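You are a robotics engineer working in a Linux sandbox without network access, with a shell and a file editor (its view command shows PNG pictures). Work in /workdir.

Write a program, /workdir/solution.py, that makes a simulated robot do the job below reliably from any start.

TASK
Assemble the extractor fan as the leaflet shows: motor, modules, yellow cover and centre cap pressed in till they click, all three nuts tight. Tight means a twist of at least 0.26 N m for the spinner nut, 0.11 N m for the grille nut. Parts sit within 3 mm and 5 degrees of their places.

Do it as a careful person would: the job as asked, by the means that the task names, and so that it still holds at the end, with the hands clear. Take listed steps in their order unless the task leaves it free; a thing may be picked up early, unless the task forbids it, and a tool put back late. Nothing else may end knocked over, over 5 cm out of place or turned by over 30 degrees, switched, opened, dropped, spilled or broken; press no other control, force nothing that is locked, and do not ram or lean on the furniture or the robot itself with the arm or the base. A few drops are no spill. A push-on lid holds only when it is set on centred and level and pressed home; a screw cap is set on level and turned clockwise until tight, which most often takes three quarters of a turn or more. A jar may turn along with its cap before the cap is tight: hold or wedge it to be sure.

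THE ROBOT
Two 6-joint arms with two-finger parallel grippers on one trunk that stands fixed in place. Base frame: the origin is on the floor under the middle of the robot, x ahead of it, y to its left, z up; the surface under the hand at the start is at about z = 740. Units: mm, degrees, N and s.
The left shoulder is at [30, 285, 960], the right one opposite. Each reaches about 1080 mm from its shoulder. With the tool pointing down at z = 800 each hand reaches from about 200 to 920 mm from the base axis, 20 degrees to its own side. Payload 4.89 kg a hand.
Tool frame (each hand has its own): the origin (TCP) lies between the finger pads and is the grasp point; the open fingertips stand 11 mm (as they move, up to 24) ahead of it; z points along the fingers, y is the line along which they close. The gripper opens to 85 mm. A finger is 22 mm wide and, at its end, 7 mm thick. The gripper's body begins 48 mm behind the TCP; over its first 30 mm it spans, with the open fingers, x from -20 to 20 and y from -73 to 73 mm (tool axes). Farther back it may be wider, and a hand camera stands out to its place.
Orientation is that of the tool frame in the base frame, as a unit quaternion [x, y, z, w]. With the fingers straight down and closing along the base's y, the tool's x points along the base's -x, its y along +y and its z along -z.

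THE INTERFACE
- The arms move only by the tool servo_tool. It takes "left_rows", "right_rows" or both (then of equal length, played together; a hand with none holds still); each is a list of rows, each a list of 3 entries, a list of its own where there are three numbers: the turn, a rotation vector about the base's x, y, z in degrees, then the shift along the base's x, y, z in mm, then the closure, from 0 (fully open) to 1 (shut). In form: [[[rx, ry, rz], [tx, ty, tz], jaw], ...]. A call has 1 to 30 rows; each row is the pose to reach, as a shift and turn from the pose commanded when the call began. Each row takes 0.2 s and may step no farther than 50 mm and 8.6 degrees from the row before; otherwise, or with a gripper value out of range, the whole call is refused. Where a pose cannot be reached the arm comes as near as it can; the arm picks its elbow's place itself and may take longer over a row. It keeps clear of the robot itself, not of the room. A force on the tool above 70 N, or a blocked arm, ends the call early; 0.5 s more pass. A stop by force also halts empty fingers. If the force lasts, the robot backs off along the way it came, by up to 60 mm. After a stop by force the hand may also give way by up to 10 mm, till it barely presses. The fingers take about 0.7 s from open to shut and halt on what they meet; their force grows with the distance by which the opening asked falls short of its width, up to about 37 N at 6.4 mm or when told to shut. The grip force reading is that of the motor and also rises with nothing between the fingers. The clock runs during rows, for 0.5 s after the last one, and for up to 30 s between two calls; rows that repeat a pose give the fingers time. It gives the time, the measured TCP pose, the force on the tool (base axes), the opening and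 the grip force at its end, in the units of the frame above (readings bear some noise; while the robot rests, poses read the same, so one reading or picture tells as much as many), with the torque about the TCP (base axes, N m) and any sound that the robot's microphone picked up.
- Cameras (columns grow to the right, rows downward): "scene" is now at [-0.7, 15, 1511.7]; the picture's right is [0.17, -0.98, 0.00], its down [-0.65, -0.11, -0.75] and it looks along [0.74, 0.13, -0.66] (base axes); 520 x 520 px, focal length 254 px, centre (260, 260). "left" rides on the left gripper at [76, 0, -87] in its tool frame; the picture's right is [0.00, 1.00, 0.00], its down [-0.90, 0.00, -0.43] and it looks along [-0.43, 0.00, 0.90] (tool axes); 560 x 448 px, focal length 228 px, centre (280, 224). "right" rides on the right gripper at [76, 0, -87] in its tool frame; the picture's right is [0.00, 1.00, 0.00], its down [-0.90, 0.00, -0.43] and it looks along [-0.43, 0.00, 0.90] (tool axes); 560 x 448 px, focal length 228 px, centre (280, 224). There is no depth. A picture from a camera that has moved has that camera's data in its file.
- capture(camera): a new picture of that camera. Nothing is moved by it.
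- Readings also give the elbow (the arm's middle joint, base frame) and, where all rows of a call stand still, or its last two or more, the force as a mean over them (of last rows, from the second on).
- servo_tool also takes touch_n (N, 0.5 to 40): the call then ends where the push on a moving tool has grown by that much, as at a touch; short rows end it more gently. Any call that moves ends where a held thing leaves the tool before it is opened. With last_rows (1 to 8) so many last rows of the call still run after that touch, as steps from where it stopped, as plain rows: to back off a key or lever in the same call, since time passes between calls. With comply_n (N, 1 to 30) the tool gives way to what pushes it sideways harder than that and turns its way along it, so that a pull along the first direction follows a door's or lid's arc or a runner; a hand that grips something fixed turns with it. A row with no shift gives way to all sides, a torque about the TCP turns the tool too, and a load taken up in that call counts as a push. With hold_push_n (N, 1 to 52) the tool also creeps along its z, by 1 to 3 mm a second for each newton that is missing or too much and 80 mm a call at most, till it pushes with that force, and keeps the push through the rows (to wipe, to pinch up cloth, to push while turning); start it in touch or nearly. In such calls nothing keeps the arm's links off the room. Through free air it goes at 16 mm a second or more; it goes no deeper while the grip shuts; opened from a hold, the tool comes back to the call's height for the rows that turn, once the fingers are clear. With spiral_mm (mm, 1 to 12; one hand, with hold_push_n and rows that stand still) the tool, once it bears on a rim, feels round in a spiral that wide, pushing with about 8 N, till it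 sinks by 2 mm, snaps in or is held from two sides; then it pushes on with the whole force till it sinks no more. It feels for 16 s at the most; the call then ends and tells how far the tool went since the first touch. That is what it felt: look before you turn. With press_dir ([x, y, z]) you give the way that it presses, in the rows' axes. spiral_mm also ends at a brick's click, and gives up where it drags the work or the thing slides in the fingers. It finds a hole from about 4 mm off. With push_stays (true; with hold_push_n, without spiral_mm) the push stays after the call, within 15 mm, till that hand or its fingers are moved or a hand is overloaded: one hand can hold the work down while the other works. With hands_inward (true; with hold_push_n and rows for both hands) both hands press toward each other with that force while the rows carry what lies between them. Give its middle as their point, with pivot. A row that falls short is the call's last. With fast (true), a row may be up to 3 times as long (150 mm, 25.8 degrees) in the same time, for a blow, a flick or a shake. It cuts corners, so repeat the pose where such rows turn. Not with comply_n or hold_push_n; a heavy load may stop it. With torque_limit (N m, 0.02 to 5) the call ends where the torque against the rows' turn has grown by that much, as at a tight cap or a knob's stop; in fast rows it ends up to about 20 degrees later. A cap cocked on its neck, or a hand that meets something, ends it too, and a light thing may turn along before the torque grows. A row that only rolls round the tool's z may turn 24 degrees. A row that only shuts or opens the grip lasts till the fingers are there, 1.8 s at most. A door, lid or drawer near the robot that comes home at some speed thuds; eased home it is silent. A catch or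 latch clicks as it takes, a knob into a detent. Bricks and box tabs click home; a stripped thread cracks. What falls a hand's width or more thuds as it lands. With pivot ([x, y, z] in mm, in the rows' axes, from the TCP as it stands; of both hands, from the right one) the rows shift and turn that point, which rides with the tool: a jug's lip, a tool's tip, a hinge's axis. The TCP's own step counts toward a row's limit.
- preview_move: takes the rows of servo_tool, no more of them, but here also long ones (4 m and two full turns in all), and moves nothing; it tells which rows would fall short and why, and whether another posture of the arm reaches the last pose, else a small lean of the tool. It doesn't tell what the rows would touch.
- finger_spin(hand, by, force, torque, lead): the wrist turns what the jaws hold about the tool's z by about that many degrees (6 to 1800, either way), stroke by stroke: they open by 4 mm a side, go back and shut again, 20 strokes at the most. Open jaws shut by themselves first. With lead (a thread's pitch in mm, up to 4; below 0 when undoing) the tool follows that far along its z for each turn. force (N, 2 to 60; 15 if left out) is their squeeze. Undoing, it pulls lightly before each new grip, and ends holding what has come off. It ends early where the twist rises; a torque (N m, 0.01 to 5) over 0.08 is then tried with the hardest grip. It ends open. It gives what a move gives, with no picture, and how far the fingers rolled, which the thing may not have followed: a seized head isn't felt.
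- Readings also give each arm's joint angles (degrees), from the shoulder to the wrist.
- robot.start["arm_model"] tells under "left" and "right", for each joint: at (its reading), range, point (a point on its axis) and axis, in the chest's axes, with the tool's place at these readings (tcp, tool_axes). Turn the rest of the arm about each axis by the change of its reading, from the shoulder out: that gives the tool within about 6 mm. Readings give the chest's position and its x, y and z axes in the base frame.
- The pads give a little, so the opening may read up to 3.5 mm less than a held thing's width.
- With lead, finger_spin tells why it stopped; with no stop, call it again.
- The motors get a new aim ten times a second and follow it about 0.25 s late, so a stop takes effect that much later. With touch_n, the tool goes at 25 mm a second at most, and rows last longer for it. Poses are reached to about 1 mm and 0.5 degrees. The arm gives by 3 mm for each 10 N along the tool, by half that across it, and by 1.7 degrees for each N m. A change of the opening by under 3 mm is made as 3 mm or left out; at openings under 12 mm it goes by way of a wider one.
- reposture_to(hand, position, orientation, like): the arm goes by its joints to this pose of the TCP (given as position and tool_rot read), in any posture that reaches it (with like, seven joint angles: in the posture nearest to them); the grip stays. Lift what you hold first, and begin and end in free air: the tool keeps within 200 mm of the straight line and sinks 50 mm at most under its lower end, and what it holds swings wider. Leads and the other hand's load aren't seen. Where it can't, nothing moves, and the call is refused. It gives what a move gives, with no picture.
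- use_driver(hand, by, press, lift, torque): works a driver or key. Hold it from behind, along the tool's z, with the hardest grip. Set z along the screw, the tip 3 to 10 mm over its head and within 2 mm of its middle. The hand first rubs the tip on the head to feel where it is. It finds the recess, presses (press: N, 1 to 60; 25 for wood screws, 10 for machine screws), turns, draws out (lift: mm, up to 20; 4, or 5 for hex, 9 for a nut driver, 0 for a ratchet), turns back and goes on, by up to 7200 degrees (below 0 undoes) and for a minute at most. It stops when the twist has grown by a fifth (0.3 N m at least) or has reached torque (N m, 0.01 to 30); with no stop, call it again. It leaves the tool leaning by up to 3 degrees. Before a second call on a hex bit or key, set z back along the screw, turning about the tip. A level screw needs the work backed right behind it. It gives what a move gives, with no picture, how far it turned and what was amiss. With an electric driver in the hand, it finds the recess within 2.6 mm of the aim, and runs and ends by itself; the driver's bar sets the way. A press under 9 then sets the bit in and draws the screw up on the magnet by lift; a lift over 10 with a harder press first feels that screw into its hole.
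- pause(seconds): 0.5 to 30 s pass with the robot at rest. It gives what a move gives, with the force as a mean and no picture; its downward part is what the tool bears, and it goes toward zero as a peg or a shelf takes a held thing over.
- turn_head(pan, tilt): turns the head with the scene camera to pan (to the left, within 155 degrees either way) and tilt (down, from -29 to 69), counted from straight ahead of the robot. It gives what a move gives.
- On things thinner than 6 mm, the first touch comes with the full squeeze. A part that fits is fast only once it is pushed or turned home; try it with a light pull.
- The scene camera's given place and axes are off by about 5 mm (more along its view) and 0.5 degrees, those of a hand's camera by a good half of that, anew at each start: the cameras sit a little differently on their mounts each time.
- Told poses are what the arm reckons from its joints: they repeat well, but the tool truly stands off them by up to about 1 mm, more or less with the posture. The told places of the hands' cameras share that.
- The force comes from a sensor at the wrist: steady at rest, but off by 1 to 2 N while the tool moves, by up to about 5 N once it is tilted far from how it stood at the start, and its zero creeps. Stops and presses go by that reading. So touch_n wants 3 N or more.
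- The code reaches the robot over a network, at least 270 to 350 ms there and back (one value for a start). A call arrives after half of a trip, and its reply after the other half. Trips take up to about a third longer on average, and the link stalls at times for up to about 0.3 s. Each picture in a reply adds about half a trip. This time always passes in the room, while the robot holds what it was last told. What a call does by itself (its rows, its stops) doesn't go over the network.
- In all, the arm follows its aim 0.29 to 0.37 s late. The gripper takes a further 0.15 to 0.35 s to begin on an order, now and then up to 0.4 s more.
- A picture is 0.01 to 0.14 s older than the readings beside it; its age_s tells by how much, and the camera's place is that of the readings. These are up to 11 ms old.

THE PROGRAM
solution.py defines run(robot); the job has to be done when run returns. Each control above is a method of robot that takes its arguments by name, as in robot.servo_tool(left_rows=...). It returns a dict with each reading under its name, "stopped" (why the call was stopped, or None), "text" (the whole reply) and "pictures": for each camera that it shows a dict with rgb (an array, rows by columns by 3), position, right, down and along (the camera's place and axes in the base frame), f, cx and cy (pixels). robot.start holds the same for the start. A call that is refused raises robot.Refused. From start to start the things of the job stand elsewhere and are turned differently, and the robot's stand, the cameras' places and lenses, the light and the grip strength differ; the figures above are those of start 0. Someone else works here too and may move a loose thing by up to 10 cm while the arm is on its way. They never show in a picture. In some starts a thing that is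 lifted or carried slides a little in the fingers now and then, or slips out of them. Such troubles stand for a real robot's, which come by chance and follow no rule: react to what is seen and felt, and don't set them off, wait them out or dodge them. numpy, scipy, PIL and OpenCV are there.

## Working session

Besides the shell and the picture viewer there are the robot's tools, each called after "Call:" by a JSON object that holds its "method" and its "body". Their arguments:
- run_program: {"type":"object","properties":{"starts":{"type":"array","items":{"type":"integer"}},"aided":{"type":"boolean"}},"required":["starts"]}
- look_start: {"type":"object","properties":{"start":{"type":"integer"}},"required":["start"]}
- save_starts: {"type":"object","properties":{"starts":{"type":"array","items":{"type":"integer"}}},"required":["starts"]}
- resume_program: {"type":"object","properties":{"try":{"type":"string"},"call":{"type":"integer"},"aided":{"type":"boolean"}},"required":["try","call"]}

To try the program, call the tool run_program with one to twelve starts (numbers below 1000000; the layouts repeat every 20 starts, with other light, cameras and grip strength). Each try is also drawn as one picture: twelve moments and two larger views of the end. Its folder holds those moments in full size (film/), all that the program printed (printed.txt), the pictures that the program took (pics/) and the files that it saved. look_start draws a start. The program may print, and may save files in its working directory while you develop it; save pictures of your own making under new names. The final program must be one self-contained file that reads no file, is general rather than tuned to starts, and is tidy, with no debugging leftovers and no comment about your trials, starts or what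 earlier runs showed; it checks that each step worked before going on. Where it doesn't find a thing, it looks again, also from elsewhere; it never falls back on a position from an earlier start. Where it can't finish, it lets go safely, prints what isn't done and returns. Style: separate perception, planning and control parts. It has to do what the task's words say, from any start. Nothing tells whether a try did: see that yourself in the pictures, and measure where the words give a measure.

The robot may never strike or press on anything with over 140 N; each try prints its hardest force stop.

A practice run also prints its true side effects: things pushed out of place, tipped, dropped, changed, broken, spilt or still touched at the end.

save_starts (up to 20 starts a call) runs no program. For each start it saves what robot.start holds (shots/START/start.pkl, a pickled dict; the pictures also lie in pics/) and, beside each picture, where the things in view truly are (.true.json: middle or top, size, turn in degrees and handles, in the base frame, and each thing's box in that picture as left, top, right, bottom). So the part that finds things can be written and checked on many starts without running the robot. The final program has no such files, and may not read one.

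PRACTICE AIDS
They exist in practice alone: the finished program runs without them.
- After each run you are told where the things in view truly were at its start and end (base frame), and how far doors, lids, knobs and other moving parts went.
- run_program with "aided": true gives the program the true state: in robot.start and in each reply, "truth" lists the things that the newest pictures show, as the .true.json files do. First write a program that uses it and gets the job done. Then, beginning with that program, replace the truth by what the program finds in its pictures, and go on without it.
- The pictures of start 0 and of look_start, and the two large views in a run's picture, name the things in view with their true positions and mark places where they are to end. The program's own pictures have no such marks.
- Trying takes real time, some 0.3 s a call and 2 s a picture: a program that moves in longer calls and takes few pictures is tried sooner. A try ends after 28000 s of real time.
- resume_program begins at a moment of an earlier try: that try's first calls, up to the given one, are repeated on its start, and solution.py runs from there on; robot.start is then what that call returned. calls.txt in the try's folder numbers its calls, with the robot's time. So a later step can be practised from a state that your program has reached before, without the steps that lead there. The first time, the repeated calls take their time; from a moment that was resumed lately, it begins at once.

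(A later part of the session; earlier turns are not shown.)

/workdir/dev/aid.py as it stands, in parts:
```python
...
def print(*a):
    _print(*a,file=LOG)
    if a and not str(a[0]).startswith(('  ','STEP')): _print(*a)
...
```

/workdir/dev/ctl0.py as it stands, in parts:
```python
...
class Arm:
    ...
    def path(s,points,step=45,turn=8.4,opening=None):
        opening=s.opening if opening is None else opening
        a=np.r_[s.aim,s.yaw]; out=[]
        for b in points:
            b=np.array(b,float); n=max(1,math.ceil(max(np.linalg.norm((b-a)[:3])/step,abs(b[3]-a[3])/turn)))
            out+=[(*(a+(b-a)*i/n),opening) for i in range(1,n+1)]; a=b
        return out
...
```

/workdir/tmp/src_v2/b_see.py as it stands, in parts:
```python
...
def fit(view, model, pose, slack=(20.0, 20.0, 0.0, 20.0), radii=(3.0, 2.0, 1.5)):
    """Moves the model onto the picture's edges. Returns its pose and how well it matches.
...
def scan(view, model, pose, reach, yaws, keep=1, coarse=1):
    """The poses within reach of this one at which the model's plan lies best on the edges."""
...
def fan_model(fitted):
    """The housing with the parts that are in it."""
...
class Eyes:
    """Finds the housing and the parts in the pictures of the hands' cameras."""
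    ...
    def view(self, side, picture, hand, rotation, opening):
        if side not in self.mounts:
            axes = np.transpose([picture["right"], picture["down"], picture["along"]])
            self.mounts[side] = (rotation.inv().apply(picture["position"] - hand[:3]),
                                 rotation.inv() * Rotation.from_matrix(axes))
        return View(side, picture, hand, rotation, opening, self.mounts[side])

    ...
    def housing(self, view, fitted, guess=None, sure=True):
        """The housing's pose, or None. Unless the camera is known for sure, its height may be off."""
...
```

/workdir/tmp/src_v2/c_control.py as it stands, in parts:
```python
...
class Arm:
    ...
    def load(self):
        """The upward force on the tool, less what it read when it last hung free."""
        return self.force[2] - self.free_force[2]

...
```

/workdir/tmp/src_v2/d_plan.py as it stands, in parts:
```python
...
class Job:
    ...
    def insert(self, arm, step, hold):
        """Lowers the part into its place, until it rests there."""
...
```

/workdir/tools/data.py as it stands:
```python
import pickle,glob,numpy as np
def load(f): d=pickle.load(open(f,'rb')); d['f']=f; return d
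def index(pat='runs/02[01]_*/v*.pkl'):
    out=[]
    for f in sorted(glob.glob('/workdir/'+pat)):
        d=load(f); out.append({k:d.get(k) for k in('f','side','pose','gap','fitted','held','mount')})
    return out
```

```bash
cd /workdir && sed -n 195,275p src/b_see.py; cat src/c_control.py
```

```text
    def grain(self, point):
        """How many mm a pixel covers there."""
        return max((point[:3] - self.eye) @ self.axes[:, 2], 60.0) / self.focal

    def silhouette(self, hulls, margin=0):
        mask = np.zeros_like(self.clear)
        for hull in hulls:
            corners = cv2.convexHull(np.round(16 * self.project(hull)).astype(np.int32))
            cv2.fillConvexPoly(mask, corners, 1, shift=4)
        kernel = np.ones((2 * abs(margin) + 1,) * 2, np.uint8)
        return cv2.dilate(mask, kernel) if margin >= 0 else cv2.erode(mask, kernel)

    def without(self, hulls, margin=2):
        """The same view with these bodies left out of account."""
        view = copy.copy(self)
        view.clear = self.clear & (1 - self.silhouette(hulls, margin))
        return view

    def shows(self, pixels):
        columns, rows = np.clip(np.round(pixels), 0, np.subtract(self.clear.shape[::-1], 1)).astype(int).T
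        return self.clear[rows, columns] > 0

    def sample(self, pixels, image=None):
        image = self.rgb if image is None else image
        return cv2.remap(image, pixels.astype(np.float32), None, cv2.INTER_LINEAR)

    def nearest_edges(self, pixels, normals, radius):
        """For each pixel the offset along its normal to the best edge near by, and its strength."""
        steps = np.arange(-radius - 1.0, radius + 1.1, 0.5)
        line = pixels[:, None] + normals[:, None] * steps[:, None]
        run = normals[:, None, ::-1] * (-1, 1)
        left, middle, right = (self.sample(line + k * run) for k in (-1, 0, 1))
        profile = (left + middle + right) / 3
        across = np.linalg.norm(profile[:, 2:] - profile[:, :-2], axis=2)
        along = np.linalg.norm(right - left, axis=2)[:, 2:-2] / 2
        before, peak, after = across[:, :-2], across[:, 1:-1], across[:, 2:]
        contrast = np.maximum(peak - along, 0.0) / (profile[:, 2:-2].mean(2) + 25.0)
        strength = contrast ** 2 / (contrast ** 2 + 0.05 ** 2) * ((peak >= before) & (peak > after))
        offsets = steps[2:-2] + 0.25 * (before - after) / np.minimum(before - 2 * peak + after, -1e-6)
        merit = strength * np.sqrt(contrast) * np.exp(-0.5 * (steps[2:-2] / (0.7 * radius)) ** 2)
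        best = np.arange(len(pixels)), merit.argmax(1)
        return np.clip(offsets[best], -radius, radius), strength[best]

    def edge_field(self, middle, z, count, step):
        """A map of the level plane at z: how distinctly, and at what doubled angle, edges run."""
        grid = np.arange(-count, count + 1) * step
        x, y = np.meshgrid(middle[0] + grid, middle[1] + grid)
        pixels = self.project(np.c_[x.ravel(), y.ravel(), np.full(x.size, z)]).reshape(*x.shape, 2)
        flat = np.log(self.sample(pixels) + 25.0)
        dx, dy = (cv2.Sobel(flat, -1, *order, scale=1 / 8) for order in ((1, 0), (0, 1)))
        weight = self.sample(pixels, self.clear) / ((dx * dx + dy * dy).sum(2) + 0.06 ** 2)
        return (dy * dy - dx * dx).sum(2) * weight, (-2 * dx * dy).sum(2) * weight


@dataclass
class Match:
    """The edge points of a model that a view shows, and where the picture has them."""
    points: np.ndarray
    targets: np.ndarray
    normals: np.ndarray
    strengths: np.ndarray
    merits: np.ndarray    # from 0 to 1: how distinct each edge is, and how near its place
    shown: float          # the share of the edges that is in sight

    @property
    def score(self):
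        return self.merits.mean()

    @property
    def weakest(self):
        """The score in the direction that the picture bears out least."""
        expected = self.normals.T @ self.normals + 1e-6 * np.eye(2)
        found = self.normals.T * self.merits @ self.normals
        return np.linalg.eigvals(np.linalg.solve(expected, found)).real.min()

    def errors(self, view, pose):
        off = view.project(placed(self.points, pose)) - self.targets
        return (off * self.normals).sum(1) * self.strengths


def match(view, model, pose, radius=1.5):
# ======================================================================================
# Control
# ======================================================================================

FULL_OPENING = 85.0
WRIST_RANGE = 163.0     # roll to either side of the wrist's middle
GIVE = 0.45             # mm by which the commanded pose lies past the tool for each newton


class Setback(Exception):
    """A step went wrong in a way that another attempt may put right."""


def pointing_down(yaw, pitch):
    return Rotation.from_euler("yz", [180.0 + pitch, yaw], degrees=True)


def closure(opening):
    return float(np.clip(1.0 - opening / FULL_OPENING, 0.0, 1.0))


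class Arm:
    """One arm with its fingers down. It keeps track of the commanded pose, the aim."""

    def __init__(self, robot, side):
        self.robot, self.side = robot, side
        self.sign = 1.0 if side == "left" else -1.0
        self.axis = np.array([60.0, 420.0 * self.sign])
        self.clicked = False
        self.held = None
        self.pitch = 0.0
        self._read(robot.start)
        self._resync()
        self.opening = self.gap
        self.free_force = self.force.copy()

    # ---- what the arm can do

    def middle_yaw(self, xy):
        """The yaw at which the wrist is in the middle of its range when the hand is at xy."""
        dx, dy = xy[0] - self.axis[0], xy[1] - self.axis[1]
        offset = math.asin(138.0 / max(math.hypot(dx, dy), 139.0))
        return math.degrees(math.atan2(dy, dx) + self.sign * offset)

    def wrist_yaw(self, xy, yaw):
        """The yaw as the wrist counts it at xy, or None if the wrist can't turn that far."""
        middle = self.middle_yaw(xy)
        roll = wrap(yaw - middle)
        return middle + roll if abs(roll) <= WRIST_RANGE else None

    def reach(self, z):
        return math.sqrt(928.0 ** 2 - (z - 702.0) ** 2) - 5.0

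    def reaches(self, xy, z):
        return 280.0 <= apart(xy, self.axis) <= self.reach(z)

    def within_reach(self, xy, z):
        """The point nearest to xy that the hand reaches at that height."""
        out = np.asarray(xy[:2], float) - self.axis
        length = np.hypot(*out)
        return self.axis + out / length * np.clip(length, 280.0, self.reach(z))

    # ---- readings

    def _read(self, reply):
        self.rotation = Rotation.from_quat(reply[self.side + "_tool_rot"])
        position = reply[self.side + "_position"]
        across = self.rotation.apply([0.0, 1.0, 0.0])
        middle = self.middle_yaw(position)
        yaw = middle + wrap(math.degrees(math.atan2(-across[0], across[1])) - middle)
        self.pose = np.array([*position, yaw], float)
        self.gap = reply[self.side + "_finger_gap"]
        self.force = np.array(reply[self.side + "_ft_force"], float)
        self.twist = reply[self.side + "_ft_torque"][2]
        heard = [line for line in reply.get("text", "").splitlines() if line.startswith("heard")]
        self.clicked |= any("snap" in line or "click" in line for line in heard)

    def _resync(self):
        self.aim = self.pose.copy()
        self.lean = (pointing_down(self.pose[3], self.pitch) * self.rotation.inv()).as_rotvec(degrees=True)

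    @property
    def load(self):
        """The upward force on the tool, less what it read when it last hung free."""
        return self.force[2] - self.free_force[2]

    @property
    def tips(self):
        return self.pose[2] - tip_lead(self.gap)

    def grips(self, width):
        return -3.0 < self.gap - width < 2.3

    # ---- rows

    def _line(self, start, end, step=45.0, turn=8.4):
        count = max(np.linalg.norm((end - start)[:3]) / step, abs(end[3] - start[3]) / turn)
        count = max(1, math.ceil(count))
        return [start + (end - start) * k / count for k in range(1, count + 1)]

    def _send(self, rows, **options):
        """Sends rows of turn, shift and opening. Returns why they were stopped, or None."""
        rows = [[turn.tolist(), shift.tolist(), closure(opening)] for turn, shift, opening in rows]
        try:
            reply = self.robot.servo_tool(**{self.side + "_rows": rows}, **options)
        except self.robot.Refused as reason:
            raise Setback(f"the {self.side} arm refused a move: {reason}") from reason
        self._read(reply)
        return reply["stopped"]

    def _play(self, poses, openings=None, **options):
        """Plays poses, one a row. Returns why it was stopped, or None."""
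        openings = openings or [self.opening] * len(poses)
        for first in range(0, len(poses), 30):
            batch, jaws = poses[first:first + 30], openings[first:first + 30]
            level = all(abs(pose[3] - self.aim[3]) < 5.0 for pose in batch)
            righting = np.clip(self.lean, -2.5, 2.5) * level
            stop = self._send([(righting + (0.0, 0.0, pose[3] - self.aim[3]), (pose - self.aim)[:3], opening)
                               for pose, opening in zip(batch, jaws)], **options)
            self.aim, self.opening, self.lean = batch[-1].copy(), jaws[-1], self.lean - righting
            if stop and "row's line" not in stop:
                self._resync()
            elif stop or "hold_push_n" in options:
                self.aim[2] = self.pose[2] - GIVE * max(self.load, 0.0)
                if apart(self.aim, self.pose) > 1.5 or abs(self.aim[3] - self.pose[3]) > 1.5:
                    self.aim[[0, 1, 3]] = self.pose[[0, 1, 3]]
            if stop:
                return stop
        return None

    def _check_held(self):
        if self.held is not None and self.gap < 2.5:
            name, self.held = self.held.name, None
            raise Setback(f"the {name} slipped out of the fingers")

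    # ---- moves through free air

    def move(self, *waypoints, opening=None):
        """Goes through the waypoints. A new opening is taken up after the first of them."""
        waypoints = [np.array([*self.within_reach(point, point[2]), *point[2:]]) for point in waypoints]
        for _ in range(3):
            poses, openings, start = [], [], self.aim
            for point in waypoints:
                leg = self._line(start, point)
                changed = opening is not None and (poses or len(waypoints) == 1)
                openings += [opening if changed else self.opening] * len(leg)
                poses += leg
                start = point
            stop = self._play(poses, openings)
            self._check_held()
            if stop is None:
                break
            if "left the tool" not in stop:
                raise Setback(f"the {self.side} hand met something")
            while len(waypoints) > 1 and apart(waypoints[0], self.aim) < 1.0 \
                    and waypoints[0][2] < self.aim[2]:
                waypoints.pop(0)
        error = self.pose - self.aim
        if np.abs(error).max() > 25.0:
            self._resync()
            raise Setback(f"the {self.side} hand did not get where it was sent")
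        self.aim += np.where(np.abs(error) > 1.2, error, 0.2 * error)
        self.free_force = self.force.copy()

    def go(self, pose, clear, opening=None):
        """Rises to the clear height, crosses over and comes down on the pose."""
        x, y, z, yaw = pose
        level = max(clear, z)
        points = [(*self.aim[:2], max(clear, self.aim[2]), self.aim[3]), (x, y, level, yaw)]
        if z < level:
            points.append((x, y, z, yaw))
        self.move(*points, opening=opening)

    def rise(self, z, opening=None):
        self.move((*self.aim[:2], z, self.aim[3]), opening=opening)

    def tilt(self, pitch):
        """Pitches the hand about the line on which the fingers close. The camera rises with it."""
        axis = np.array([*turned((0.0, 1.0), self.aim[3]), 0.0])
        angles = np.linspace(0.0, pitch - self.pitch, math.ceil(abs(pitch - self.pitch) / 8.0) + 1)
        self._send([(axis * angle, np.zeros(3), self.opening) for angle in angles])
        back = self.rotation.apply([0.0, 0.0, -1.0])
        self.pitch = math.degrees(math.atan2(turned(back, -self.pose[3])[0], back[2]))
        if abs(self.pitch - pitch) > 2.5:
            self._resync()
            self._check_held()
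            raise Setback(f"the {self.side} hand could not be tilted")
        self.pitch = pitch

    # ---- moves in touch

    def lower(self, z, over=None, touch=4.0, step=4.0, gentle=0.0):
        """Comes down to z, first shifting to the pose 'over'. Tells whether it met something.

        Over the last 'gentle' mm it goes at half the speed.
        """
        start = self.aim if over is None else np.array(over, float)
        end = np.array([*start[:2], z, start[3]])
        near = end + (0.0, 0.0, min(gentle, start[2] - z), 0.0) if gentle else end
        poses = [] if over is None else self._line(self.aim, start, step=5.0, turn=4.0)
        poses += self._line(start, near, step=step) + (self._line(near, end, step=step / 2) if gentle else [])
        stop = self._play(poses, touch_n=touch)
        self._check_held()
        return stop is not None

    def sink(self, z):
        """Goes on down to z for as long as each touch gives way."""
        for _ in range(6):
            before = self.pose[2]
            if not self.lower(z, touch=6.0, step=3.0) or self.pose[2] > before - 2.0:
                return

    def push(self, newtons, rows=4, **options):
        self._play([self.aim.copy()] * rows, hold_push_n=newtons, **options)
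        self._check_held()

    def shut(self):
        self._play([self.aim.copy()], [0.0])

    def release(self, opening):
        """Takes the load off what it holds and opens the fingers."""
        self.held = None
        eased = np.array([*self.aim[:2], self.pose[2] - 0.3, self.aim[3]])
        self._play([eased, eased, eased], [self.opening, self.opening, opening])

    # ---- turning nuts

    def roll(self, by, speed, sink=0.0, **options):
        """Rolls the hand by speed degrees a row. Returns how far it got and if it was stopped."""
        before = self.pose[3]
        stop = self._play(self._line(self.aim, self.aim + [0.0, 0.0, -sink, by], turn=speed),
                          **options)
        self._check_held()
        return abs(self.pose[3] - before), stop is not None

    def regrip(self, pose, opening):
        """Opens, goes to the pose by rolling round what it held, and shuts again."""
        pose = np.array(pose, float)
        start = np.array([*pose[:3], self.aim[3]])
        poses = [self.aim.copy(), start] + self._line(start, pose, turn=24.0) + [pose, pose]
        self._play(poses, [opening] * (len(poses) - 1) + [0.0])

    def picture(self):
        return self.robot.capture(camera=self.side)["pictures"][self.side]
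```

```bash
cd /workdir && cat src/d_plan.py
```

```text
# ======================================================================================
# Planning
# ======================================================================================

CLEAR = TABLE + 180.0               # an empty hand at this height passes over the whole fan
CARRY = STUD_TOP + 24.0             # and so does a part with its underside at this height
SURVEY = TABLE + 235.0
REST = (430.0, 430.0, TABLE + 250.0)
# Where to look for parts: how far beyond the housing, how far to the hand's own side, and the yaw.
VIEWPOINTS = ((45, 330, 0), (-40, 330, 30), (70, 210, -30), (70, 450, 30), (-170, 250, 0),
              (-170, 0, 0), (-170, 450, 0), (30, 0, 0))
SWING = TABLE + 85.0                # the hand can pitch freely at this height
TIPPING_YAW = 90.0                  # the right hand then tips a part with its wrist well off the table
QUARTER_TURN = (-20.0, 70.0)        # the hand's pitch as it takes a fallen part and as it sets it down
TOPPLE = (-42.0, 75.0)              # the cap can't stand on its rim, so it is tipped past that
ATTEMPTS = 8


class GiveUp(Exception):
    """The job can't be finished."""


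def place_of(step, housing):
    return housing[:2] + turned(step.place, housing[3])


def tool_pose(hold, xy, z, yaw):
    """The pose of the hand that puts the underside of what it holds at xy and z."""
    return np.array([*(xy - turned(hold, yaw)), z - hold[2], yaw])


def finger_room(part, pose, yaw, others, housing):
    """The least distance between the open gripper and anything that stands high enough."""
    half, tips = part.span(pose[3] - yaw) / 2 + 8.0, pose[2] + part.grip
    outline = [(x, side * (half + y), tips + z) for side in (-1, 1) for x, y, z in (
        (-11, 0, 0), (0, 0, 0), (11, 0, 0), (-11, 8, 0), (0, 8, 0), (11, 8, 0),
        (-13, 20, 36), (13, 20, 36), (-20, 45, 55), (20, 45, 55))] + [(-100, 0, tips + 85)]
    bodies = [(other.pose, other.part.size, other.part.ways) for other in others]
    bodies.append((housing, (220, 200, 124), 2))
    room = 99.0
    for x, y, z in outline:
        point = pose[:2] + turned((x, y), yaw)
        for at, size, angular in bodies:
            if z < at[2] + size[2] + 3.0:
                local = np.abs(turned(point - at[:2], -at[3]))
                room = min(room, max(local - np.array(size[:2]) / 2) if angular
                           else np.hypot(*local) - size[0] / 2)
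    return room


def fitting_yaws(arm, step, housing, turn):
    """(cost, yaw) for each yaw of the hand that fits a part held turned by 'turn'."""
    place, part = place_of(step, housing), step.part
    middle, outward = arm.middle_yaw(place), place - housing[:2]
    best_view = math.degrees(math.atan2(outward[1], outward[0])) if any(step.place) else middle
    ways = part.ways or 24
    options = []
    for k in range(ways):
        yaw = arm.wrist_yaw(place, housing[3] - turn + 360.0 * k / ways)
        if yaw is not None:
            other_way_round = 400.0 if part.ways and k else 0.0
            view = 0.0 if part.ways and not any(step.place) else abs(wrap(yaw - best_view))
            options.append((view + 0.2 * abs(yaw - middle) + other_way_round, yaw))
    return options


def best_grasp(arm, sighting, others, housing, blocked, step=None):
    """The yaw for taking a part, and how far off its middle: room first, then a good way of fitting it.

    Only a part that is to be moved, not fitted in a step, is taken by its ends or off its middle.
    """
    part, pose = sighting.part, sighting.pose
    yaws = pose[3] + np.arange(0.0, 360.0, 90.0) if part.ways else np.arange(-120.0, 121.0, 15.0)
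    widest = part.width if step else FULL_OPENING - 25.0
    farthest = 0.0 if step else 13.0 if part.flats else 7.0
    options = []
    for yaw, off in itertools.product(yaws, {-farthest, 0.0, farthest}):
        yaw = arm.wrist_yaw(pose, yaw)
        if yaw is None or part.span(pose[3] - yaw) > widest:
            continue
        at = shifted(pose, (off, 0.0, 0.0, 0.0), yaw)
        cost = 0.5 * abs(yaw) + 20.0 * abs(off)
        cost += 100.0 * max(0.0, 8.0 - finger_room(part, at, yaw, others, housing))
        cost += sum(2000.0 * max(0.0, 1.0 - abs(wrap(yaw - other[3], 180.0)) / 60.0 - apart(at, other) / 15.0)
                    for other in blocked)
        if step and part.ways:
            cost += min(fitting_yaws(arm, step, housing, pose[3] - yaw))[0]
        options.append((cost, yaw, off))
    return min(options)[1:]


def tipping_poses(pose, width, front, height, pitches):
    """Where the hand takes a part in order to tip it forward, and where it sets it down.

    The part's front lies 'front' ahead of its middle. The fingertips stay off the table both times.
    """
    start, end = pitches
    tips = min(front - 12.0, 4.0), max(2.0 - 11.0 * math.sin(math.radians(start)) - height / 2, -6.0)
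    taking = tips + turned((0.0, tip_lead(width)), -start)
    return [np.array([*(pose[:2] + turned((ahead, 0.0), yaw)), pose[2] + middle + up, yaw])
            for (ahead, up), middle, yaw in ((taking, height / 2, pose[3]),
                                             (turned(taking, start - end), front, TIPPING_YAW))]


class Job:
    def __init__(self, robot):
        self.left, self.right = Arm(robot, "left"), Arm(robot, "right")
        self.eyes = Eyes()
        self.housing = None
        self.sightings = []
        self.fitted = []
        self.calibrated = set()
        self.doubted = set()    # parts that may have fallen over
        self.blocked = []       # poses of the hand from which a part could not be taken
        self.taken_from = None
        self.spot = None
        self.tips = 0

    def run(self):
        try:
            self.find_housing()
            for step in STEPS:
                self.carry_out(step)
                self.fitted.append(step)
            print("The fan is assembled.")
        except (GiveUp, Setback) as reason:
            names = ", ".join(step.part.name for step in STEPS[len(self.fitted):])
            print(f"Stopped: {reason}. Not done: {names}.")
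        for arm in (self.left, self.right):
            self.recover(arm)
            self.rest(arm)

    def carry_out(self, step):
        for _ in range(ATTEMPTS):
            try:
                arm, hold = self.fetch(step)
                self.insert(arm, step, hold)
                self.secure(arm, step)
                return
            except Setback as reason:
                print(f"Trying the {step.part.name} again: {reason}.")
                self.doubted.add(step.part)
                for arm in (self.left, self.right):
                    self.recover(arm)
        raise GiveUp(f"the {step.part.name} could not be fitted")

    # ---- sharing the work between the hands

    def rest(self, arm):
        pose = np.array([REST[0], REST[1] * arm.sign, REST[2], 0.0])
        if np.abs(arm.aim - pose).max() > 10.0:
            arm.go(pose, CLEAR, FULL_OPENING)

    def engage(self, arm):
        """Gets the other hand out of the way and makes sure that this one's camera is known."""
        other = self.left if arm is self.right else self.right
        if other.aim[1] * other.sign < 330.0 or apart(other.aim, self.housing) < 350.0:
            self.rest(other)
        if arm.side not in self.calibrated:
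            self.calibrate(arm)
        return arm

    def hand_for(self, *spots):
        """The hand that reaches all the spots most easily, or None."""
        able = [arm for arm in (self.left, self.right)
                if all(arm.reaches(spot, CLEAR - 30.0) for spot in spots)]
        return min(able, key=lambda arm: sum(apart(spot, arm.axis) for spot in spots), default=None)

    def recover(self, arm):
        """Puts back what the hand holds and takes the hand up."""
        for _ in range(3):
            try:
                if arm.pitch:
                    arm.rise(SWING)
                    arm.tilt(0.0)
                if arm.held is not None:
                    self.put_down(arm, *self.taken_from)
                if arm.aim[2] < CLEAR - 5.0:
                    arm.rise(CLEAR)
                return
            except Setback:
                arm.release(min(arm.gap + 12.0, FULL_OPENING))

    # ---- looking

    def look(self, arm):
        return self.eyes.view(arm.side, arm.picture(), arm.pose, arm.rotation, arm.gap)

    def look_from(self, arm, xy, z=SURVEY, yaw=0.0):
        arm.go((*xy[:2], z, yaw), CLEAR, FULL_OPENING)
        return self.look(arm)

    def find_housing(self):
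        for arm in (self.right, self.left):
            for x, y in ((670, -30), (540, -100), (700, -160), (640, 150)):
                self.rest(self.left if arm is self.right else self.right)
                view = self.look_from(arm, (x, y * arm.sign), SURVEY + 15.0)
                housing = self.eyes.housing(view, self.fitted, self.housing, sure=False)
                if housing is not None:
                    self.housing = housing
                    return
        raise GiveUp("the housing was not found")

    def calibrate(self, arm):
        """Looks at the housing from all round the hand's axis, to learn how the camera sits."""
        spot = arm.within_reach(self.housing, SURVEY)
        middle = arm.middle_yaw(spot)
        views = [self.look_from(arm, spot, z, middle + yaw)
                 for z, yaw in ((CLEAR, 115.0), (CLEAR, -115.0), (CLEAR, 0.0), (SURVEY, 0.0))]
        rough = self.eyes.housing(views[-1], self.fitted, self.housing, sure=False)
        housing = self.eyes.calibrate(views, self.housing if rough is None else rough, self.fitted)
        if housing is None:
            self.find_housing()
            raise Setback("the housing was not where it had been seen")
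        self.housing = housing
        self.calibrated.add(arm.side)

    def wanted(self):
        return {step.part for step in STEPS[len(self.fitted):]}

    def lies(self, part):
        """The ways of lying in which the part is looked for."""
        return lies_of(part) if part in self.doubted else [part]

    def likely(self, sighting):
        """A part that has fallen over can only lie near the way that it was carried."""
        ends = [self.housing] + ([self.taken_from[1]] if self.taken_from else [])
        return not isinstance(sighting.part, Fallen) or any(apart(sighting.pose, end) < 300.0 for end in ends)

    def note(self, sighting):
        """Keeps the newest sighting of a part at a spot, and the likeliest sightings first."""
        self.sightings = [other for other in self.sightings if other.part is not sighting.part
                          or apart(other.pose, sighting.pose) > 15.0] + [sighting]
        self.sightings.sort(key=lambda other: -other.score)

    def forget(self, spot, part=None):
        """Drops the sightings at the spot: those of one part, or all."""
        self.sightings = [other for other in self.sightings if part not in (None, other.part.upright)
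                          or apart(other.pose, spot) > 15.0]

    def search(self, part):
        """Yields where the part has been seen, and looks over the table when that runs out.

        A weak sighting has to wait till the first few looks have brought nothing better.
        """
        arms = (self.left, self.right) if part in (SCREEN, GRILLE) else (self.right, self.left)
        tour, looks = [(arm, viewpoint) for arm in arms for viewpoint in VIEWPOINTS], 0
        for _ in range(60):
            sighting = next((one for one in self.sightings if one.part.upright is part), None)
            if sighting is not None and (sighting.score > 0.58 or looks >= 3):
                yield sighting
            elif looks < len(tour):
                arm, (ahead, aside, yaw) = tour[looks]
                looks += 1
                self.engage(arm)
                view = self.look_from(arm, self.housing[:2] + (ahead, aside * arm.sign), yaw=yaw)
                for sighting in self.eyes.survey(view, self.wanted().union(self.lies(part)), self.housing):
                    if self.likely(sighting):
                        self.note(sighting)

    # ---- taking and putting down

    def fetch(self, step):
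        """Takes the part upright in a hand that reaches its place.

        A part that has fallen over, is hemmed in or has to change hands is first brought to a free spot.
        """
        for sighting in self.search(step.part):
            place, upright = place_of(step, self.housing), sighting.part is step.part
            if self.hand_for(place) is None:
                raise GiveUp(f"the place of the {step.part.name} is out of reach")
            direct = upright and len(self.blocked_at(sighting)) < 2 and self.hand_for(sighting.pose, place)
            arm = direct or self.hand_for(sighting.pose)
            if arm is None:
                self.forget(sighting.pose)
            elif direct:
                self.engage(arm)
                if step.part is GRILLE:
                    self.see_housing(self.look_from(arm, self.housing, CLEAR + 20.0))
                hold = self.take(arm, sighting, step)
                if hold is not None:
                    return arm, hold
            elif not upright and self.ready_for_tipping(sighting):
                self.set_up(self.engage(self.right), sighting)
            else:
                self.bring_to_spot(self.engage(arm), sighting)
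        raise (GiveUp if step.part in self.doubted else Setback)(f"the {step.part.name} was not found")

    def blocked_at(self, sighting):
        return [pose for pose in self.blocked if apart(pose, sighting.pose) < 20.0]

    def bring_to_spot(self, arm, sighting):
        """Puts the part on a bare spot of the table in front of the housing that both hands reach."""
        if self.spot is None:
            spots = [np.array([self.housing[0] - back, y]) for back in (250, 300)
                     for y in (0, -60, 60, -120, 120)]
            view = self.look_from(arm, (self.housing[0] - 230, 0.0))
            self.spot = next((spot for spot in spots if self.eyes.bare(view, spot, 50.0)
                              and self.left.reaches(spot, SURVEY) and self.right.reaches(spot, SURVEY)), None)
        if self.spot is None:
            raise GiveUp("there is no room to put a part down")
        hold = self.take(arm, sighting)
        if hold is not None:
            yaw = TIPPING_YAW if isinstance(arm.held, Fallen) else arm.aim[3] + hold[3]
            self.put_down(arm, hold, np.array([*self.spot, TABLE, yaw]))
            self.tips = 0

    def hover(self, arm, pose, opening, over_tray):
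        """Comes down to the pose, and tells whether it got there. Away from the trays it feels its way."""
        if apart(arm.aim, pose) < 20.0:
            arm.go(pose, pose[2], opening)
        elif over_tray:
            arm.go(pose, CLEAR, opening)
        else:
            arm.go((*pose[:2], CLEAR, pose[3]), CLEAR, opening)
            return not arm.lower(pose[2], touch=6.0, step=5.0)
        return True

    def approach(self, arm, sighting, step=None):
        """Hovers over the part till a look shows it right below, lying as it was thought to.

        Returns its pose and that of the hand for taking it, or None.
        """
        part, upright = sighting.part, sighting.part.upright
        for _ in range(4):
            others = [other for other in self.sightings if apart(other.pose, sighting.pose) > 15.0]
            blocked = self.blocked_at(sighting)
            yaw, off = best_grasp(arm, sighting, others, self.housing, blocked, step)
            opening = part.span(sighting.pose[3] - yaw) + (7.0 if blocked else 16.0)
            z = sighting.pose[2] + part.size[2] + 24.0 + tip_lead(opening)
            self.forget(sighting.pose, upright)
            if not self.hover(arm, np.array([*sighting.pose[:2], z, yaw]), opening, sighting.pose[2] == TRAY):
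                return None
            seen = self.eyes.part(self.look(arm), self.lies(upright), sighting.pose,
                                  self.wanted() - {upright}, self.housing)
            if seen is None:
                return None
            self.note(seen)
            if seen.part is not part or not arm.reaches(seen.pose, CLEAR - 30.0):
                return None
            turn = part.turn_between(sighting.pose[3], seen.pose[3])
            seen.pose[3] = sighting.pose[3] + turn
            if apart(seen.pose, sighting.pose) < 7.0 and abs(turn) < 10.0:
                return seen.pose, np.array([*(seen.pose[:2] + turned((off, 0.0), yaw)), z, yaw + turn])
            sighting = seen
        return None

    def take(self, arm, sighting, step=None):
        """Takes the part. Returns the hold, which is its pose in the hand, or None if it is gone."""
        part, found = sighting.part, self.approach(arm, sighting, step)
        if found is None:
            return None
        pose, over = found
        width = part.span(pose[3] - over[3])
        grip_z = pose[2] + part.grip + tip_lead(width)
        arm.lower(grip_z, over=over, touch=5.0, step=5.0)
        if arm.pose[2] > grip_z + 2.5:
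            if step or arm.tips > pose[2] + part.size[2] - 4.0:
                self.blocked.append(over)
                raise Setback("the fingers came down on something")
            arm.rise(arm.pose[2] + 1.0)
        arm.shut()
        along, turn = turned(pose - arm.pose, -arm.pose[3])[0], wrap(pose[3] - arm.pose[3])
        hold = np.array([along, 0.0, pose[2] - arm.pose[2], 90.0 * round(turn / 90) if part.flats else turn])
        alone = arm.grips(width) and abs(arm.twist) < 0.15
        if not alone or (step and not self.held_as(arm, part, hold)):
            self.blocked.append(over)
            arm.release(width + 16.0)
            raise Setback("the fingers did not close on its middle")
        arm.held = part
        self.forget(pose)
        self.taken_from = hold, pose
        return hold

    def held_as(self, arm, part, hold):
        seen = self.eyes.hold(self.look(arm), part, hold, axis=0)
        return seen is not None and abs(seen[0] - hold[0]) < 1.8 and abs(seen[3] - hold[3]) < 2.5

    def put_down(self, arm, hold, pose):
        part = arm.held
        yaw = arm.wrist_yaw(pose, pose[3] - hold[3]) or 0.0
        above = tool_pose(hold, pose[:2], pose[2] + 35.0, yaw)
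        arm.go(above, CARRY - hold[2])
        arm.lower(above[2] - 38.0)
        arm.release(arm.gap + 14.0)
        arm.rise(CLEAR)
        self.note(Sighting(part, np.array([*pose[:3], yaw + hold[3]]), 1.0))

    # ---- setting up what has fallen over

    def ready_for_tipping(self, sighting):
        return (self.spot is not None and apart(sighting.pose, self.spot) < 40.0
                and abs(sighting.part.turn_between(TIPPING_YAW, sighting.pose[3])) < 30.0)

    def set_up(self, arm, sighting):
        """Tips a fallen part forward. As that is always the same way, it comes upright in the end.

        A cube may have its top at either flank, so it is now and then tipped sideways.
        """
        lie, found = sighting.part, self.approach(arm, sighting)
        if found is None:
            return
        self.tips += 1
        sideways = 90.0 if lie.ways == 4 and self.tips % 4 == 0 else 0.0
        pose, front, height = found[0].copy(), MODELS[lie].front, lie.size[2]
        pose[3] = TIPPING_YAW + lie.turn_between(TIPPING_YAW, pose[3]) + sideways
        self.tip(arm, lie, pose, front, height, TOPPLE if lie.upright is CAP else QUARTER_TURN)
        pose[3] = TIPPING_YAW
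        if lie in UPTURNED.values() and lie.upright is not CAP:
            self.tip(arm, lie, pose, height / 2, 2 * front, QUARTER_TURN)
        self.forget(pose)
        self.note(Sighting(lie.upright, pose + (0.0, 0.0, 0.0, lie.angles[0]), 1.0))

    def tip(self, arm, lie, pose, front, height, pitches):
        """Takes the part with the hand pitched back, and sets it down with the hand pitched forward."""
        taking, landing = tipping_poses(pose, lie.width, front, height, pitches)
        arm.go((*taking[:2], SWING, taking[3]), SWING, lie.width + 14.0)
        arm.tilt(pitches[0])
        arm.lower(taking[2], over=(*taking[:2], SWING, taking[3]), touch=5.0, step=5.0)
        arm.shut()
        if arm.grips(lie.width):
            arm.held = lie
            self.taken_from = np.array([0.0, 0.0, pose[2] - taking[2] - 8.0, 0.0]), pose.copy()
            arm.go((*landing[:2], SWING, landing[3]), SWING)
            arm.tilt(pitches[1])
            arm.lower(landing[2] - 1.0, touch=3.0, gentle=8.0)
        arm.release(lie.width + 14.0)
        arm.rise(SWING)
        arm.tilt(0.0)

    # ---- fitting

    def see_housing(self, view):
        housing = self.eyes.housing(view, self.fitted, self.housing)
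        if housing is None:
            raise Setback("the housing could not be made out")
        self.housing = housing

    def see_hold(self, view, part, hold):
        """The hold, put right if the view shows that the part has slid in the fingers."""
        seen = self.eyes.hold(view, part, hold)
        return hold if seen is None else np.where(np.abs(seen - hold) > 1.5, seen, hold)

    def line_up(self, arm, step, hold, z, near=5.0):
        """Holds the part over its place with its underside at z, till a look bears that out.

        Returns the hold as now seen and the pose of the hand that is right for it.
        """
        def pose_for():
            yaw = min(fitting_yaws(arm, step, self.housing, hold[3]))[1]
            if not step.part.ways and apart(arm.aim, place_of(step, self.housing)) < 10.0:
                yaw = arm.aim[3]
            return tool_pose(hold, place_of(step, self.housing), z, yaw)

        for _ in range(4):
            pose = pose_for()
            if not arm.reaches(pose, pose[2] - 60.0):
                raise Setback("its place is out of this hand's reach")
            close = apart(arm.aim, pose) < 5.0 and abs(arm.aim[3] - pose[3]) < 5.0
            arm.go(pose, pose[2] if close else CARRY - hold[2])
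            view = self.look(arm)
            hold = self.see_hold(view, step.part, hold)
            if step.part is not GRILLE:
                self.see_housing(view.without([bulk(step.part, shifted(arm.pose, hold, arm.pose[3]))]))
            pose = pose_for()
            if apart(pose, arm.aim) < near and abs(pose[3] - arm.aim[3]) < 5.0:
                return hold, pose
        raise Setback("it could not be lined up with its place")

    def insert(self, arm, step, hold):
        """Lowers the part into its place, until it rests there."""
        hover, rest = TABLE + step.entry + 14.0, TABLE + step.seat + step.proud
        if hover < CARRY - 25.0:
            hold, _ = self.line_up(arm, step, hold, CARRY, near=20.0)
        for attempt in range(3):
            hold, pose = self.line_up(arm, step, hold, hover)
            arm.clicked = False
            arm.lower(rest - hold[2] - 4.0, over=(*pose[:2], arm.aim[2], pose[3]), step=3.0, gentle=12.0)
            if arm.pose[2] + hold[2] > rest + 1.5:
                arm.sink(rest - hold[2] - 4.0)
            if arm.pose[2] + hold[2] > rest + 1.5:
                arm.push(7.0)
            if arm.pose[2] + hold[2] > rest + 2.5:
                hold = self.see_hold(self.look(arm), step.part, hold)
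            if arm.pose[2] + hold[2] > rest + 2.5 and attempt > 0:
                arm.push(9.0, spiral_mm=3.0)
            if arm.pose[2] + hold[2] <= rest + 2.5:
                return
            arm.rise(hover - hold[2])
        raise Setback("it did not go into its place")

    def secure(self, arm, step):
        if step.twist:
            self.screw(arm, step)
        elif step.press:
            self.press(arm, step)
        if arm.held is not None:
            arm.release(step.part.width + 10.0)
        arm.rise(max(CLEAR, arm.aim[2] + 40.0))

    def press(self, arm, step):
        """Presses the part home with the shut fingertips; on the motor they are there already."""
        part = step.part
        top = TABLE + step.seat + part.size[2]
        if part is not MOTOR:
            arm.release(part.width + 9.0)
            arm.rise(top + 10.0 + tip_lead(0.0))
            arm.shut()
            arm.lower(top - 2.0 + tip_lead(0.0), touch=3.0, step=2.0)
        arm.push(step.press / 2, rows=3)
        for more in (0.0, 10.0, 10.0):
            arm.push(step.press + more, rows=6)
            if arm.clicked if step.clicks else arm.tips < top + 2.0:
                return
        raise Setback("it did not click home")

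    def screw(self, arm, step):
        """Runs the nut down clockwise in long strokes, then tightens it slowly by the twist."""
        part = step.part
        xy, middle = arm.aim[:2].copy(), arm.middle_yaw(arm.aim)
        seat_z = TABLE + step.seat + part.grip + tip_lead(part.width)
        goal = min(step.twist + 0.08, 0.30)
        total, slow = 0.0, False

        def regrip(yaw):
            down = min(PITCH * total / 360.0, step.proud)
            arm.regrip((*xy, seat_z + step.proud - down, yaw), part.width + 9.0)
            if not arm.grips(part.width):
                arm.held = None
                raise Setback("it came off its thread")

        while total < 12 * 360.0:
            room = arm.aim[3] - (middle - WRIST_RANGE)
            if slow:
                got, stopped = arm.roll(-min(room, 116.0), 4.0, sink=1.5, torque_limit=goal)
            else:
                got, stopped = arm.roll(-room, 24.0, sink=PITCH * room / 360.0, torque_limit=0.1)
            total += got
            if slow and stopped:
                break
            slow = stopped or abs(arm.twist) > 0.07
            regrip(arm.aim[3] if slow and room - got > 120.0 else middle + WRIST_RANGE)
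        else:
            raise GiveUp(f"the {part.name} did not tighten")
        if total < 3.5 * 360.0:
            raise GiveUp(f"the {part.name} jammed on its thread")
        for _ in range(3):
            regrip(max(arm.aim[3], middle - WRIST_RANGE + 100.0))
            if arm.roll(-30.0, 2.0, sink=1.5, torque_limit=goal)[1]:
                break
        arm.roll(-25.0 if part is SPINNER else -6.0, 3.0, sink=0.5)


def run(robot):
    Job(robot).run()
```

```bash
cd /workdir && cat tools/pv.py tools/build.sh dev/aid.py; head -30 runs/033_start83/calls.txt; cat runs/033_start83/pics/004_right.json
```

```text
import sys,time; sys.path.insert(0,'/workdir/tools')
from data import *
from PIL import Image
exec(open('/workdir/src/a_kit.py').read()); exec(compile(open('/workdir/src/b_see.py').read(),'b_see','exec'))
NAMES={'motor':'fan motor','impeller':'fan impeller','spinner nut':'spinner nut','humidity sensor':'humidity sensor','timer':'timer module','capacitor':'motor capacitor','terminal cover':'terminal cover','insect screen':'insect screen','grille':'front grille','grille nut':'grille nut','centre cap':'centre cap'}
PARTS={s.part.name:s.part for s in STEPS}
np.set_printoptions(suppress=True,precision=2,linewidth=170)
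def told_mount(d):
    P=d['pic']; r=Rotation.from_quat(d['q'])
    return r.inv().apply(np.array(P['position'])-d['pose'][:3]),r.inv()*Rotation.from_matrix(np.array([P['right'],P['down'],P['along']]).T)
def mkview(d,mount=None):
    v=View(d['side'],d['pic'],d['pose'],Rotation.from_quat(d['q']),d['gap'],told_mount(d) if mount is None else mount); v.d=d; return v
def tposes(d,name): return [np.array([*t['centre'][:2],t['foot_top_z'][0],t['yaw']],float) for t in d['truth'] if t['name']==NAMES.get(name,name)]
def overlay(v,items,scale=3,half=None,at=None,gamma=.75):
    im=(255*(v.d['pic']['rgb']/255.)**gamma).astype(np.uint8); im[v.clear==0]//=2
    im=cv2.resize(im,None,fx=scale,fy=scale,interpolation=cv2.INTER_CUBIC)
    for model,pose in items:
        m=match(v,model,pose)
        if m is None: continue
        uv=v.project(placed(m.points,pose)); e=np.abs(((uv-m.targets)*m.normals).sum(1))
        for u,s,e in zip(uv,m.strengths,e):
            cv2.circle(im,tuple(np.round(((u+.5)*scale-.5)*16).astype(int)),16,(255,0,255) if s>.5 and e<.7 else (0,255,255),-1,cv2.LINE_AA,4)
    if half:
        c=(v.project(np.array([at[:3]]))[0]*scale).astype(int) if at is not None else np.array([280,230])*scale
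        h=int(half*scale); im=np.pad(im,((h,h),(h,h),(0,0))); c=np.clip(c,0,np.array([560,448])*scale).astype(int); im=im[c[1]:c[1]+2*h,c[0]:c[0]+2*h]
    return np.ascontiguousarray(im)
def label(im,t): cv2.putText(im,t,(3,13),0,.45,(255,0,0),1,cv2.LINE_AA); return im
def sheet(ims,cols,out='/workdir/tmp/a.png'):
    ims=list(ims)
    while len(ims)%cols: ims.append(np.zeros_like(ims[0]))
    Image.fromarray(np.vstack([np.hstack(ims[i:i+cols]) for i in range(0,len(ims),cols)])).save(out)

import os,itertools
def runof(d): return d['f'].split('/')[-2]
MOUNTS={}
for f in glob.glob('/workdir/tmp/mounts*.pkl'): MOUNTS.update(pickle.load(open(f,'rb')))
def cview(d): return mkview(d,d.get("mount") or MOUNTS.get((runof(d),d["side"])))
def inhand(e,v): return np.array([*turned(e[:2],-v.hand[3]),e[2],wrap(e[3])])
#!/bin/bash
cd /workdir
case "$1" in
 log) cat src/a_kit.py src/b_see.py src/c_control.py src/d_plan.py dev/aid.py $2;;
 *) cat src/a_kit.py src/b_see.py src/c_control.py src/d_plan.py;;
esac > solution.py
python3 -c "import ast;ast.parse(open('solution.py').read())"; wc -l solution.py
# ---- dev: truth-backed perception and logging
import pickle, time
NAMES={'motor':'fan motor','impeller':'fan impeller','spinner nut':'spinner nut','humidity sensor':'humidity sensor','timer':'timer module','capacitor':'motor capacitor','terminal cover':'terminal cover','insect screen':'insect screen','grille':'front grille','grille nut':'grille nut','centre cap':'centre cap'}
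STD=('t:','left_','right_','chest','head pan','left joints','right joints','truth','pictures')
_print=print
LOG=open('log.txt','w',buffering=1)
def print(*a):
    _print(*a,file=LOG)
    if a and not str(a[0]).startswith(('  ','STEP')): _print(*a)
class Dev: truth=[]; n=0; t=0; job=None; rows=[]
def tr(name,truth=None): return [t for t in (Dev.truth if truth is None else truth) if t['name']==name]
def tpose(t,part=None):
    yaw=t['yaw']
    if part is not None and part.ways: yaw=-90+wrap(yaw+90,360/part.ways)
    return np.array([*t['centre'][:2],t['foot_top_z'][0],yaw],float)
class Spy:
    def __init__(s,robot): s.r=robot; s.start=robot.start; s.Refused=robot.Refused
    def __getattr__(s,name):
        f=getattr(s.r,name)
        def call(**k):
            rep=f(**k); Dev.n+=1; Dev.t=rep.get('t',Dev.t); Dev.truth=rep.get('truth') or []
            if name!='capture':
                side='left' if 'left_rows' in k or k.get('hand')=='left' else 'right'
                ex=[l[:60]+'..'+l[-25:] if len(l)>90 else l for l in rep['text'].split('\n') if not l.startswith(STD)]
                o={a:round(b,2) for a,b in k.items() if not a.endswith('rows') and a!='hand'}
                arm=getattr(Dev.job,side); x=Rotation.from_quat(rep[side+'_tool_rot']).apply([-1,0,0])
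                step=STEPS[min(len(Dev.job.fitted),len(STEPS)-1)]
                p=rep[side+'_position']
                T=sorted(tr(NAMES[step.part.name]),key=lambda t:apart(t['centre'],p))[:1]+tr('fan housing')
                print(f"  #{Dev.n} t={rep['t']} {side[0]} n={len(k.get(side+'_rows',[]))} p={p} y={math.degrees(math.atan2(x[1],x[0])):.0f} F={rep[side+'_ft_force']} Tz={rep[side+'_ft_torque'][2]} g={rep[side+'_finger_gap']}/{rep[side+'_finger_force']:.0f}",o or '',ex or '','|',*[f"{t['name'][-4:]}{[int(v) for v in (*t['centre'][:2],t['foot_top_z'][0],t['yaw'],t['tilt'])]}" for t in T])
            return rep
        return call
_look=Job.look
def look(self,arm):
    P=arm.picture(); step=STEPS[min(len(self.fitted),len(STEPS)-1)]
    name=f"v{Dev.n:03d}"
    pickle.dump(dict(pic=P,side=arm.side,pose=arm.pose,q=arm.rotation.as_quat(),gap=arm.gap,truth=Dev.truth,fitted=len(self.fitted),held=arm.held and arm.held.name,t=Dev.t,mount=self.eyes.mounts.get(arm.side) if arm.side in self.calibrated else None),open(name+'.pkl','wb'))
    v=self.eyes.view(arm.side,P,arm.pose,arm.rotation,arm.gap); v.truth=Dev.truth; v.name=name
    print(f"  #{Dev.n} look {arm.side} {step.part.name}")
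    return v
Job.look=look
_carry=Job.carry_out
def carry_out(self,step):
    print(f"STEP {step.part.name} t={Dev.t} call {Dev.n}"); _carry(self,step)
Job.carry_out=carry_out
def _near(name,p,truth):
    T=sorted(tr(name,truth),key=lambda t:apart(t['centre'],p))
    return (np.array([*T[0]['centre'][:2],T[0]['foot_top_z'][0],T[0]['yaw']],float),T[0]['tilt']) if T else (None,None)
def _fmt(a): return None if a is None else np.round(a,1).tolist()
def _wrapm(name,show):
    f=getattr(Eyes,name)
    def g(self,view,*a,**k):
        t0=time.process_time(); r=f(self,view,*a,**k)
        try: print(f"  EYES {name} {time.process_time()-t0:.1f}s",show(self,view,r,*a,**k))
        except Exception as e: print('  EYES logfail',name,repr(e))
        return r
    setattr(Eyes,name,g)
def _sh(self,view,r,fitted,*a,**k):
    if r is None: return None
    t,_=_near('fan housing',r,view.truth); m=match(view,fan_model(fitted),r)
    return _fmt(r),'err',None if t is None else _fmt([*(r-t)[:2],wrap((r-t)[3])]),round(float(m.score),2)
def _sp(self,view,r,part,*a,**k):
    if r is None: return None
    part=r.part; t,tilt=_near(NAMES[part.name],r.pose,view.truth)
    return getattr(part,'angles','up'),tilt,_fmt(r.pose),'err',None if t is None else _fmt([*(r.pose-t)[:3],wrap((r.pose-t)[3],360/part.ways) if part.ways else 0]),round(float(r.score),2)
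def _sho(self,view,r,part,hold,axis=2):
    t,tilt=_near(NAMES[part.name],view.hand,view.truth)
    return 'axis',axis,'hold',_fmt(hold),'seen-hold',None if r is None else _fmt(r-hold),'true-hold',None if t is None else _fmt([*(np.array([*turned(t-view.hand,-view.hand[3]),t[2]-view.hand[2]])-hold[:3]),tilt])
_wrapm('housing',_sh); _wrapm('part',_sp); _wrapm('hold',_sho)
_wrapm('survey',lambda self,view,r,*a:[(s.part.name[-5:]+('*' if isinstance(s.part,Fallen) else ''),*np.round(s.pose).astype(int).tolist(),round(float(s.score),2)) for s in r])
_wrapm('calibrate',lambda self,views,r,*a:(_fmt(r),_fmt(self.mounts[views[0].side][0])))
_wrapm('bare',lambda self,view,r,*a:r)
def run(robot):
    Dev.job=Job(Spy(robot)); Dev.job.run()
    print('END t',Dev.t,'cpu',round(time.process_time()))
1 2.9 s servo_tool
2 5.9 s servo_tool
3 6.3 s capture
4 16.4 s servo_tool
5 16.8 s capture
6 23.9 s servo_tool
7 24.3 s capture
8 28.5 s servo_tool
9 28.9 s capture
10 30.7 s servo_tool
11 31.1 s capture
12 44.5 s servo_tool
13 44.8 s capture
14 50.2 s servo_tool
15 50.6 s capture
16 57.6 s servo_tool
17 58.0 s capture
18 62.2 s servo_tool
19 62.5 s capture
20 64.4 s servo_tool
21 64.7 s capture
22 76.4 s servo_tool
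23 76.8 s capture
24 82.4 s servo_tool
25 82.8 s capture
26 89.7 s servo_tool
27 90.1 s capture
28 94.3 s servo_tool
29 94.8 s capture
30 96.6 s servo_tool
{"position": [594.0, 31.6, 1076.5], "right": [0.001, 1.0, -0.0004], "down": [0.9038, -0.0008, 0.428], "along": [0.428, -0.0008, -0.9038], "f": 227.7, "cx": 280.0, "cy": 224.0, "age_s": 0.027}
```

```bash
cd /workdir && cat > tmp/d83.py <<'EOF'
import sys,json,glob; sys.path.insert(0,'/workdir/tools')
from pv import *
def load_png(f,gap=85.0):
    j=json.load(open(f[:-4]+'.json')); j['rgb']=np.array(Image.open(f).convert('RGB'))
    axes=np.array([j['right'],j['down'],j['along']]).T
    nom=np.array([[0,1,0],[-.9038,0,-.428],[-.428,0,.9038]]).T
    r=Rotation.from_matrix(axes)*Rotation.from_matrix(nom).inv()
    p=np.array(j['position'])-r.apply([76.4,0,-86.6])
    a=r.apply([0,1,0]); yaw=math.degrees(math.atan2(-a[0],a[1]))
    return dict(pic=j,side='right',pose=np.array([*p,yaw]),q=r.as_quat(),gap=gap,f=f)
if __name__=='__main__':
    fs=sorted(glob.glob('runs/033_start83/pics/*_right.png'))[1:16]
    ds=[load_png(f) for f in fs]
    E=Eyes()
    def V(d):
        v=E.view('right',d['pic'],d['pose'],Rotation.from_quat(d['q']),d['gap']); v.d=d; return v
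    M=fan_model([])
    for d in ds:
        v=V(d); h=E.housing(v,[],None,sure=False)
        sc=None
        if h is not None:
            sc=[round(fit(v,M,scan(v,M,h+(0,0,0,t),8.,h[3]+t+np.arange(-3,3.1))[0],(20,20,4,20))[1].score,2) for t in (0,90,180,270)]
        print(d['f'][-14:],d['pose'],h,sc)
EOF
./py tmp/d83.py
```

```text
/004_right.png [670.4   31.49 989.9   -0.06] [575.46  58.44 740.   -23.75] [np.float64(0.77), np.float64(0.52), np.float64(0.65), np.float64(0.53)]
/007_right.png [575.28  59.79 920.11 146.66] [578.57  43.91 740.   -23.81] [np.float64(0.5), np.float64(0.34), np.float64(0.42), np.float64(0.34)]
/010_right.png [575.85  58.74 919.68 -83.51] [585.27  54.9  740.   -23.75] [np.float64(0.73), np.float64(0.42), np.float64(0.61), np.float64(0.42)]
/012_right.png [575.92  58.81 919.65  31.34] [571.97  54.58 740.   -23.78] [np.float64(0.71), np.float64(0.33), np.float64(0.57), np.float64(0.43)]
/015_right.png [575.72  59.87 975.24  31.31] [571.91  55.26 740.   -23.79] [np.float64(0.76), np.float64(0.39), np.float64(0.62), np.float64(0.44)]
/018_right.png [670.42  30.43 989.91   0.29] [575.42  58.33 740.   -23.77] [np.float64(0.76), np.float64(0.52), np.float64(0.65), np.float64(0.52)]
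/021_right.png [575.63  60.18 919.6  146.59] [577.68  42.8  740.   156.26] [np.float64(0.58), np.float64(0.35), np.float64(0.5), np.float64(0.32)]
/024_right.png [576.07  59.68 919.84 -83.47] [585.25  55.03 740.   -23.73] [np.float64(0.72), np.float64(0.42), np.float64(0.49), np.float64(0.42)]
/026_right.png [575.98  59.63 919.54  31.68] [571.86  54.62 740.   -23.78] [np.float64(0.71), np.float64(0.34), np.float64(0.47), np.float64(0.41)]
/029_right.png [576.2   59.78 974.93  31.64] [571.93  54.77 740.   -23.79] [np.float64(0.75), np.float64(0.44), np.float64(0.62), np.float64(0.44)]
/032_right.png [670.34  31.03 989.75  -0.19] [575.16  58.28 740.   -23.78] [np.float64(0.76), np.float64(0.52), np.float64(0.64), np.float64(0.52)]
/035_right.png [575.59  60.06 919.69 146.27] [577.49  42.69 740.   -23.77] [np.float64(0.69), np.float64(0.31), np.float64(0.39), np.float64(0.35)]
/038_right.png [575.91  59.5  919.77 -83.32] [585.11  55.02 740.   -23.74] [np.float64(0.73), np.float64(0.43), np.float64(0.6), np.float64(0.43)]
/040_right.png [576.51  59.81 919.92  31.64] [572.05  54.83 740.   -23.8 ] [np.float64(0.71), np.float64(0.34), np.float64(0.58), np.float64(0.42)]
/043_right.png [576.16  59.68 974.63  31.62] [571.99  54.93 740.   -23.78] [np.float64(0.76), np.float64(0.49), np.float64(0.62), np.float64(0.44)]
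```

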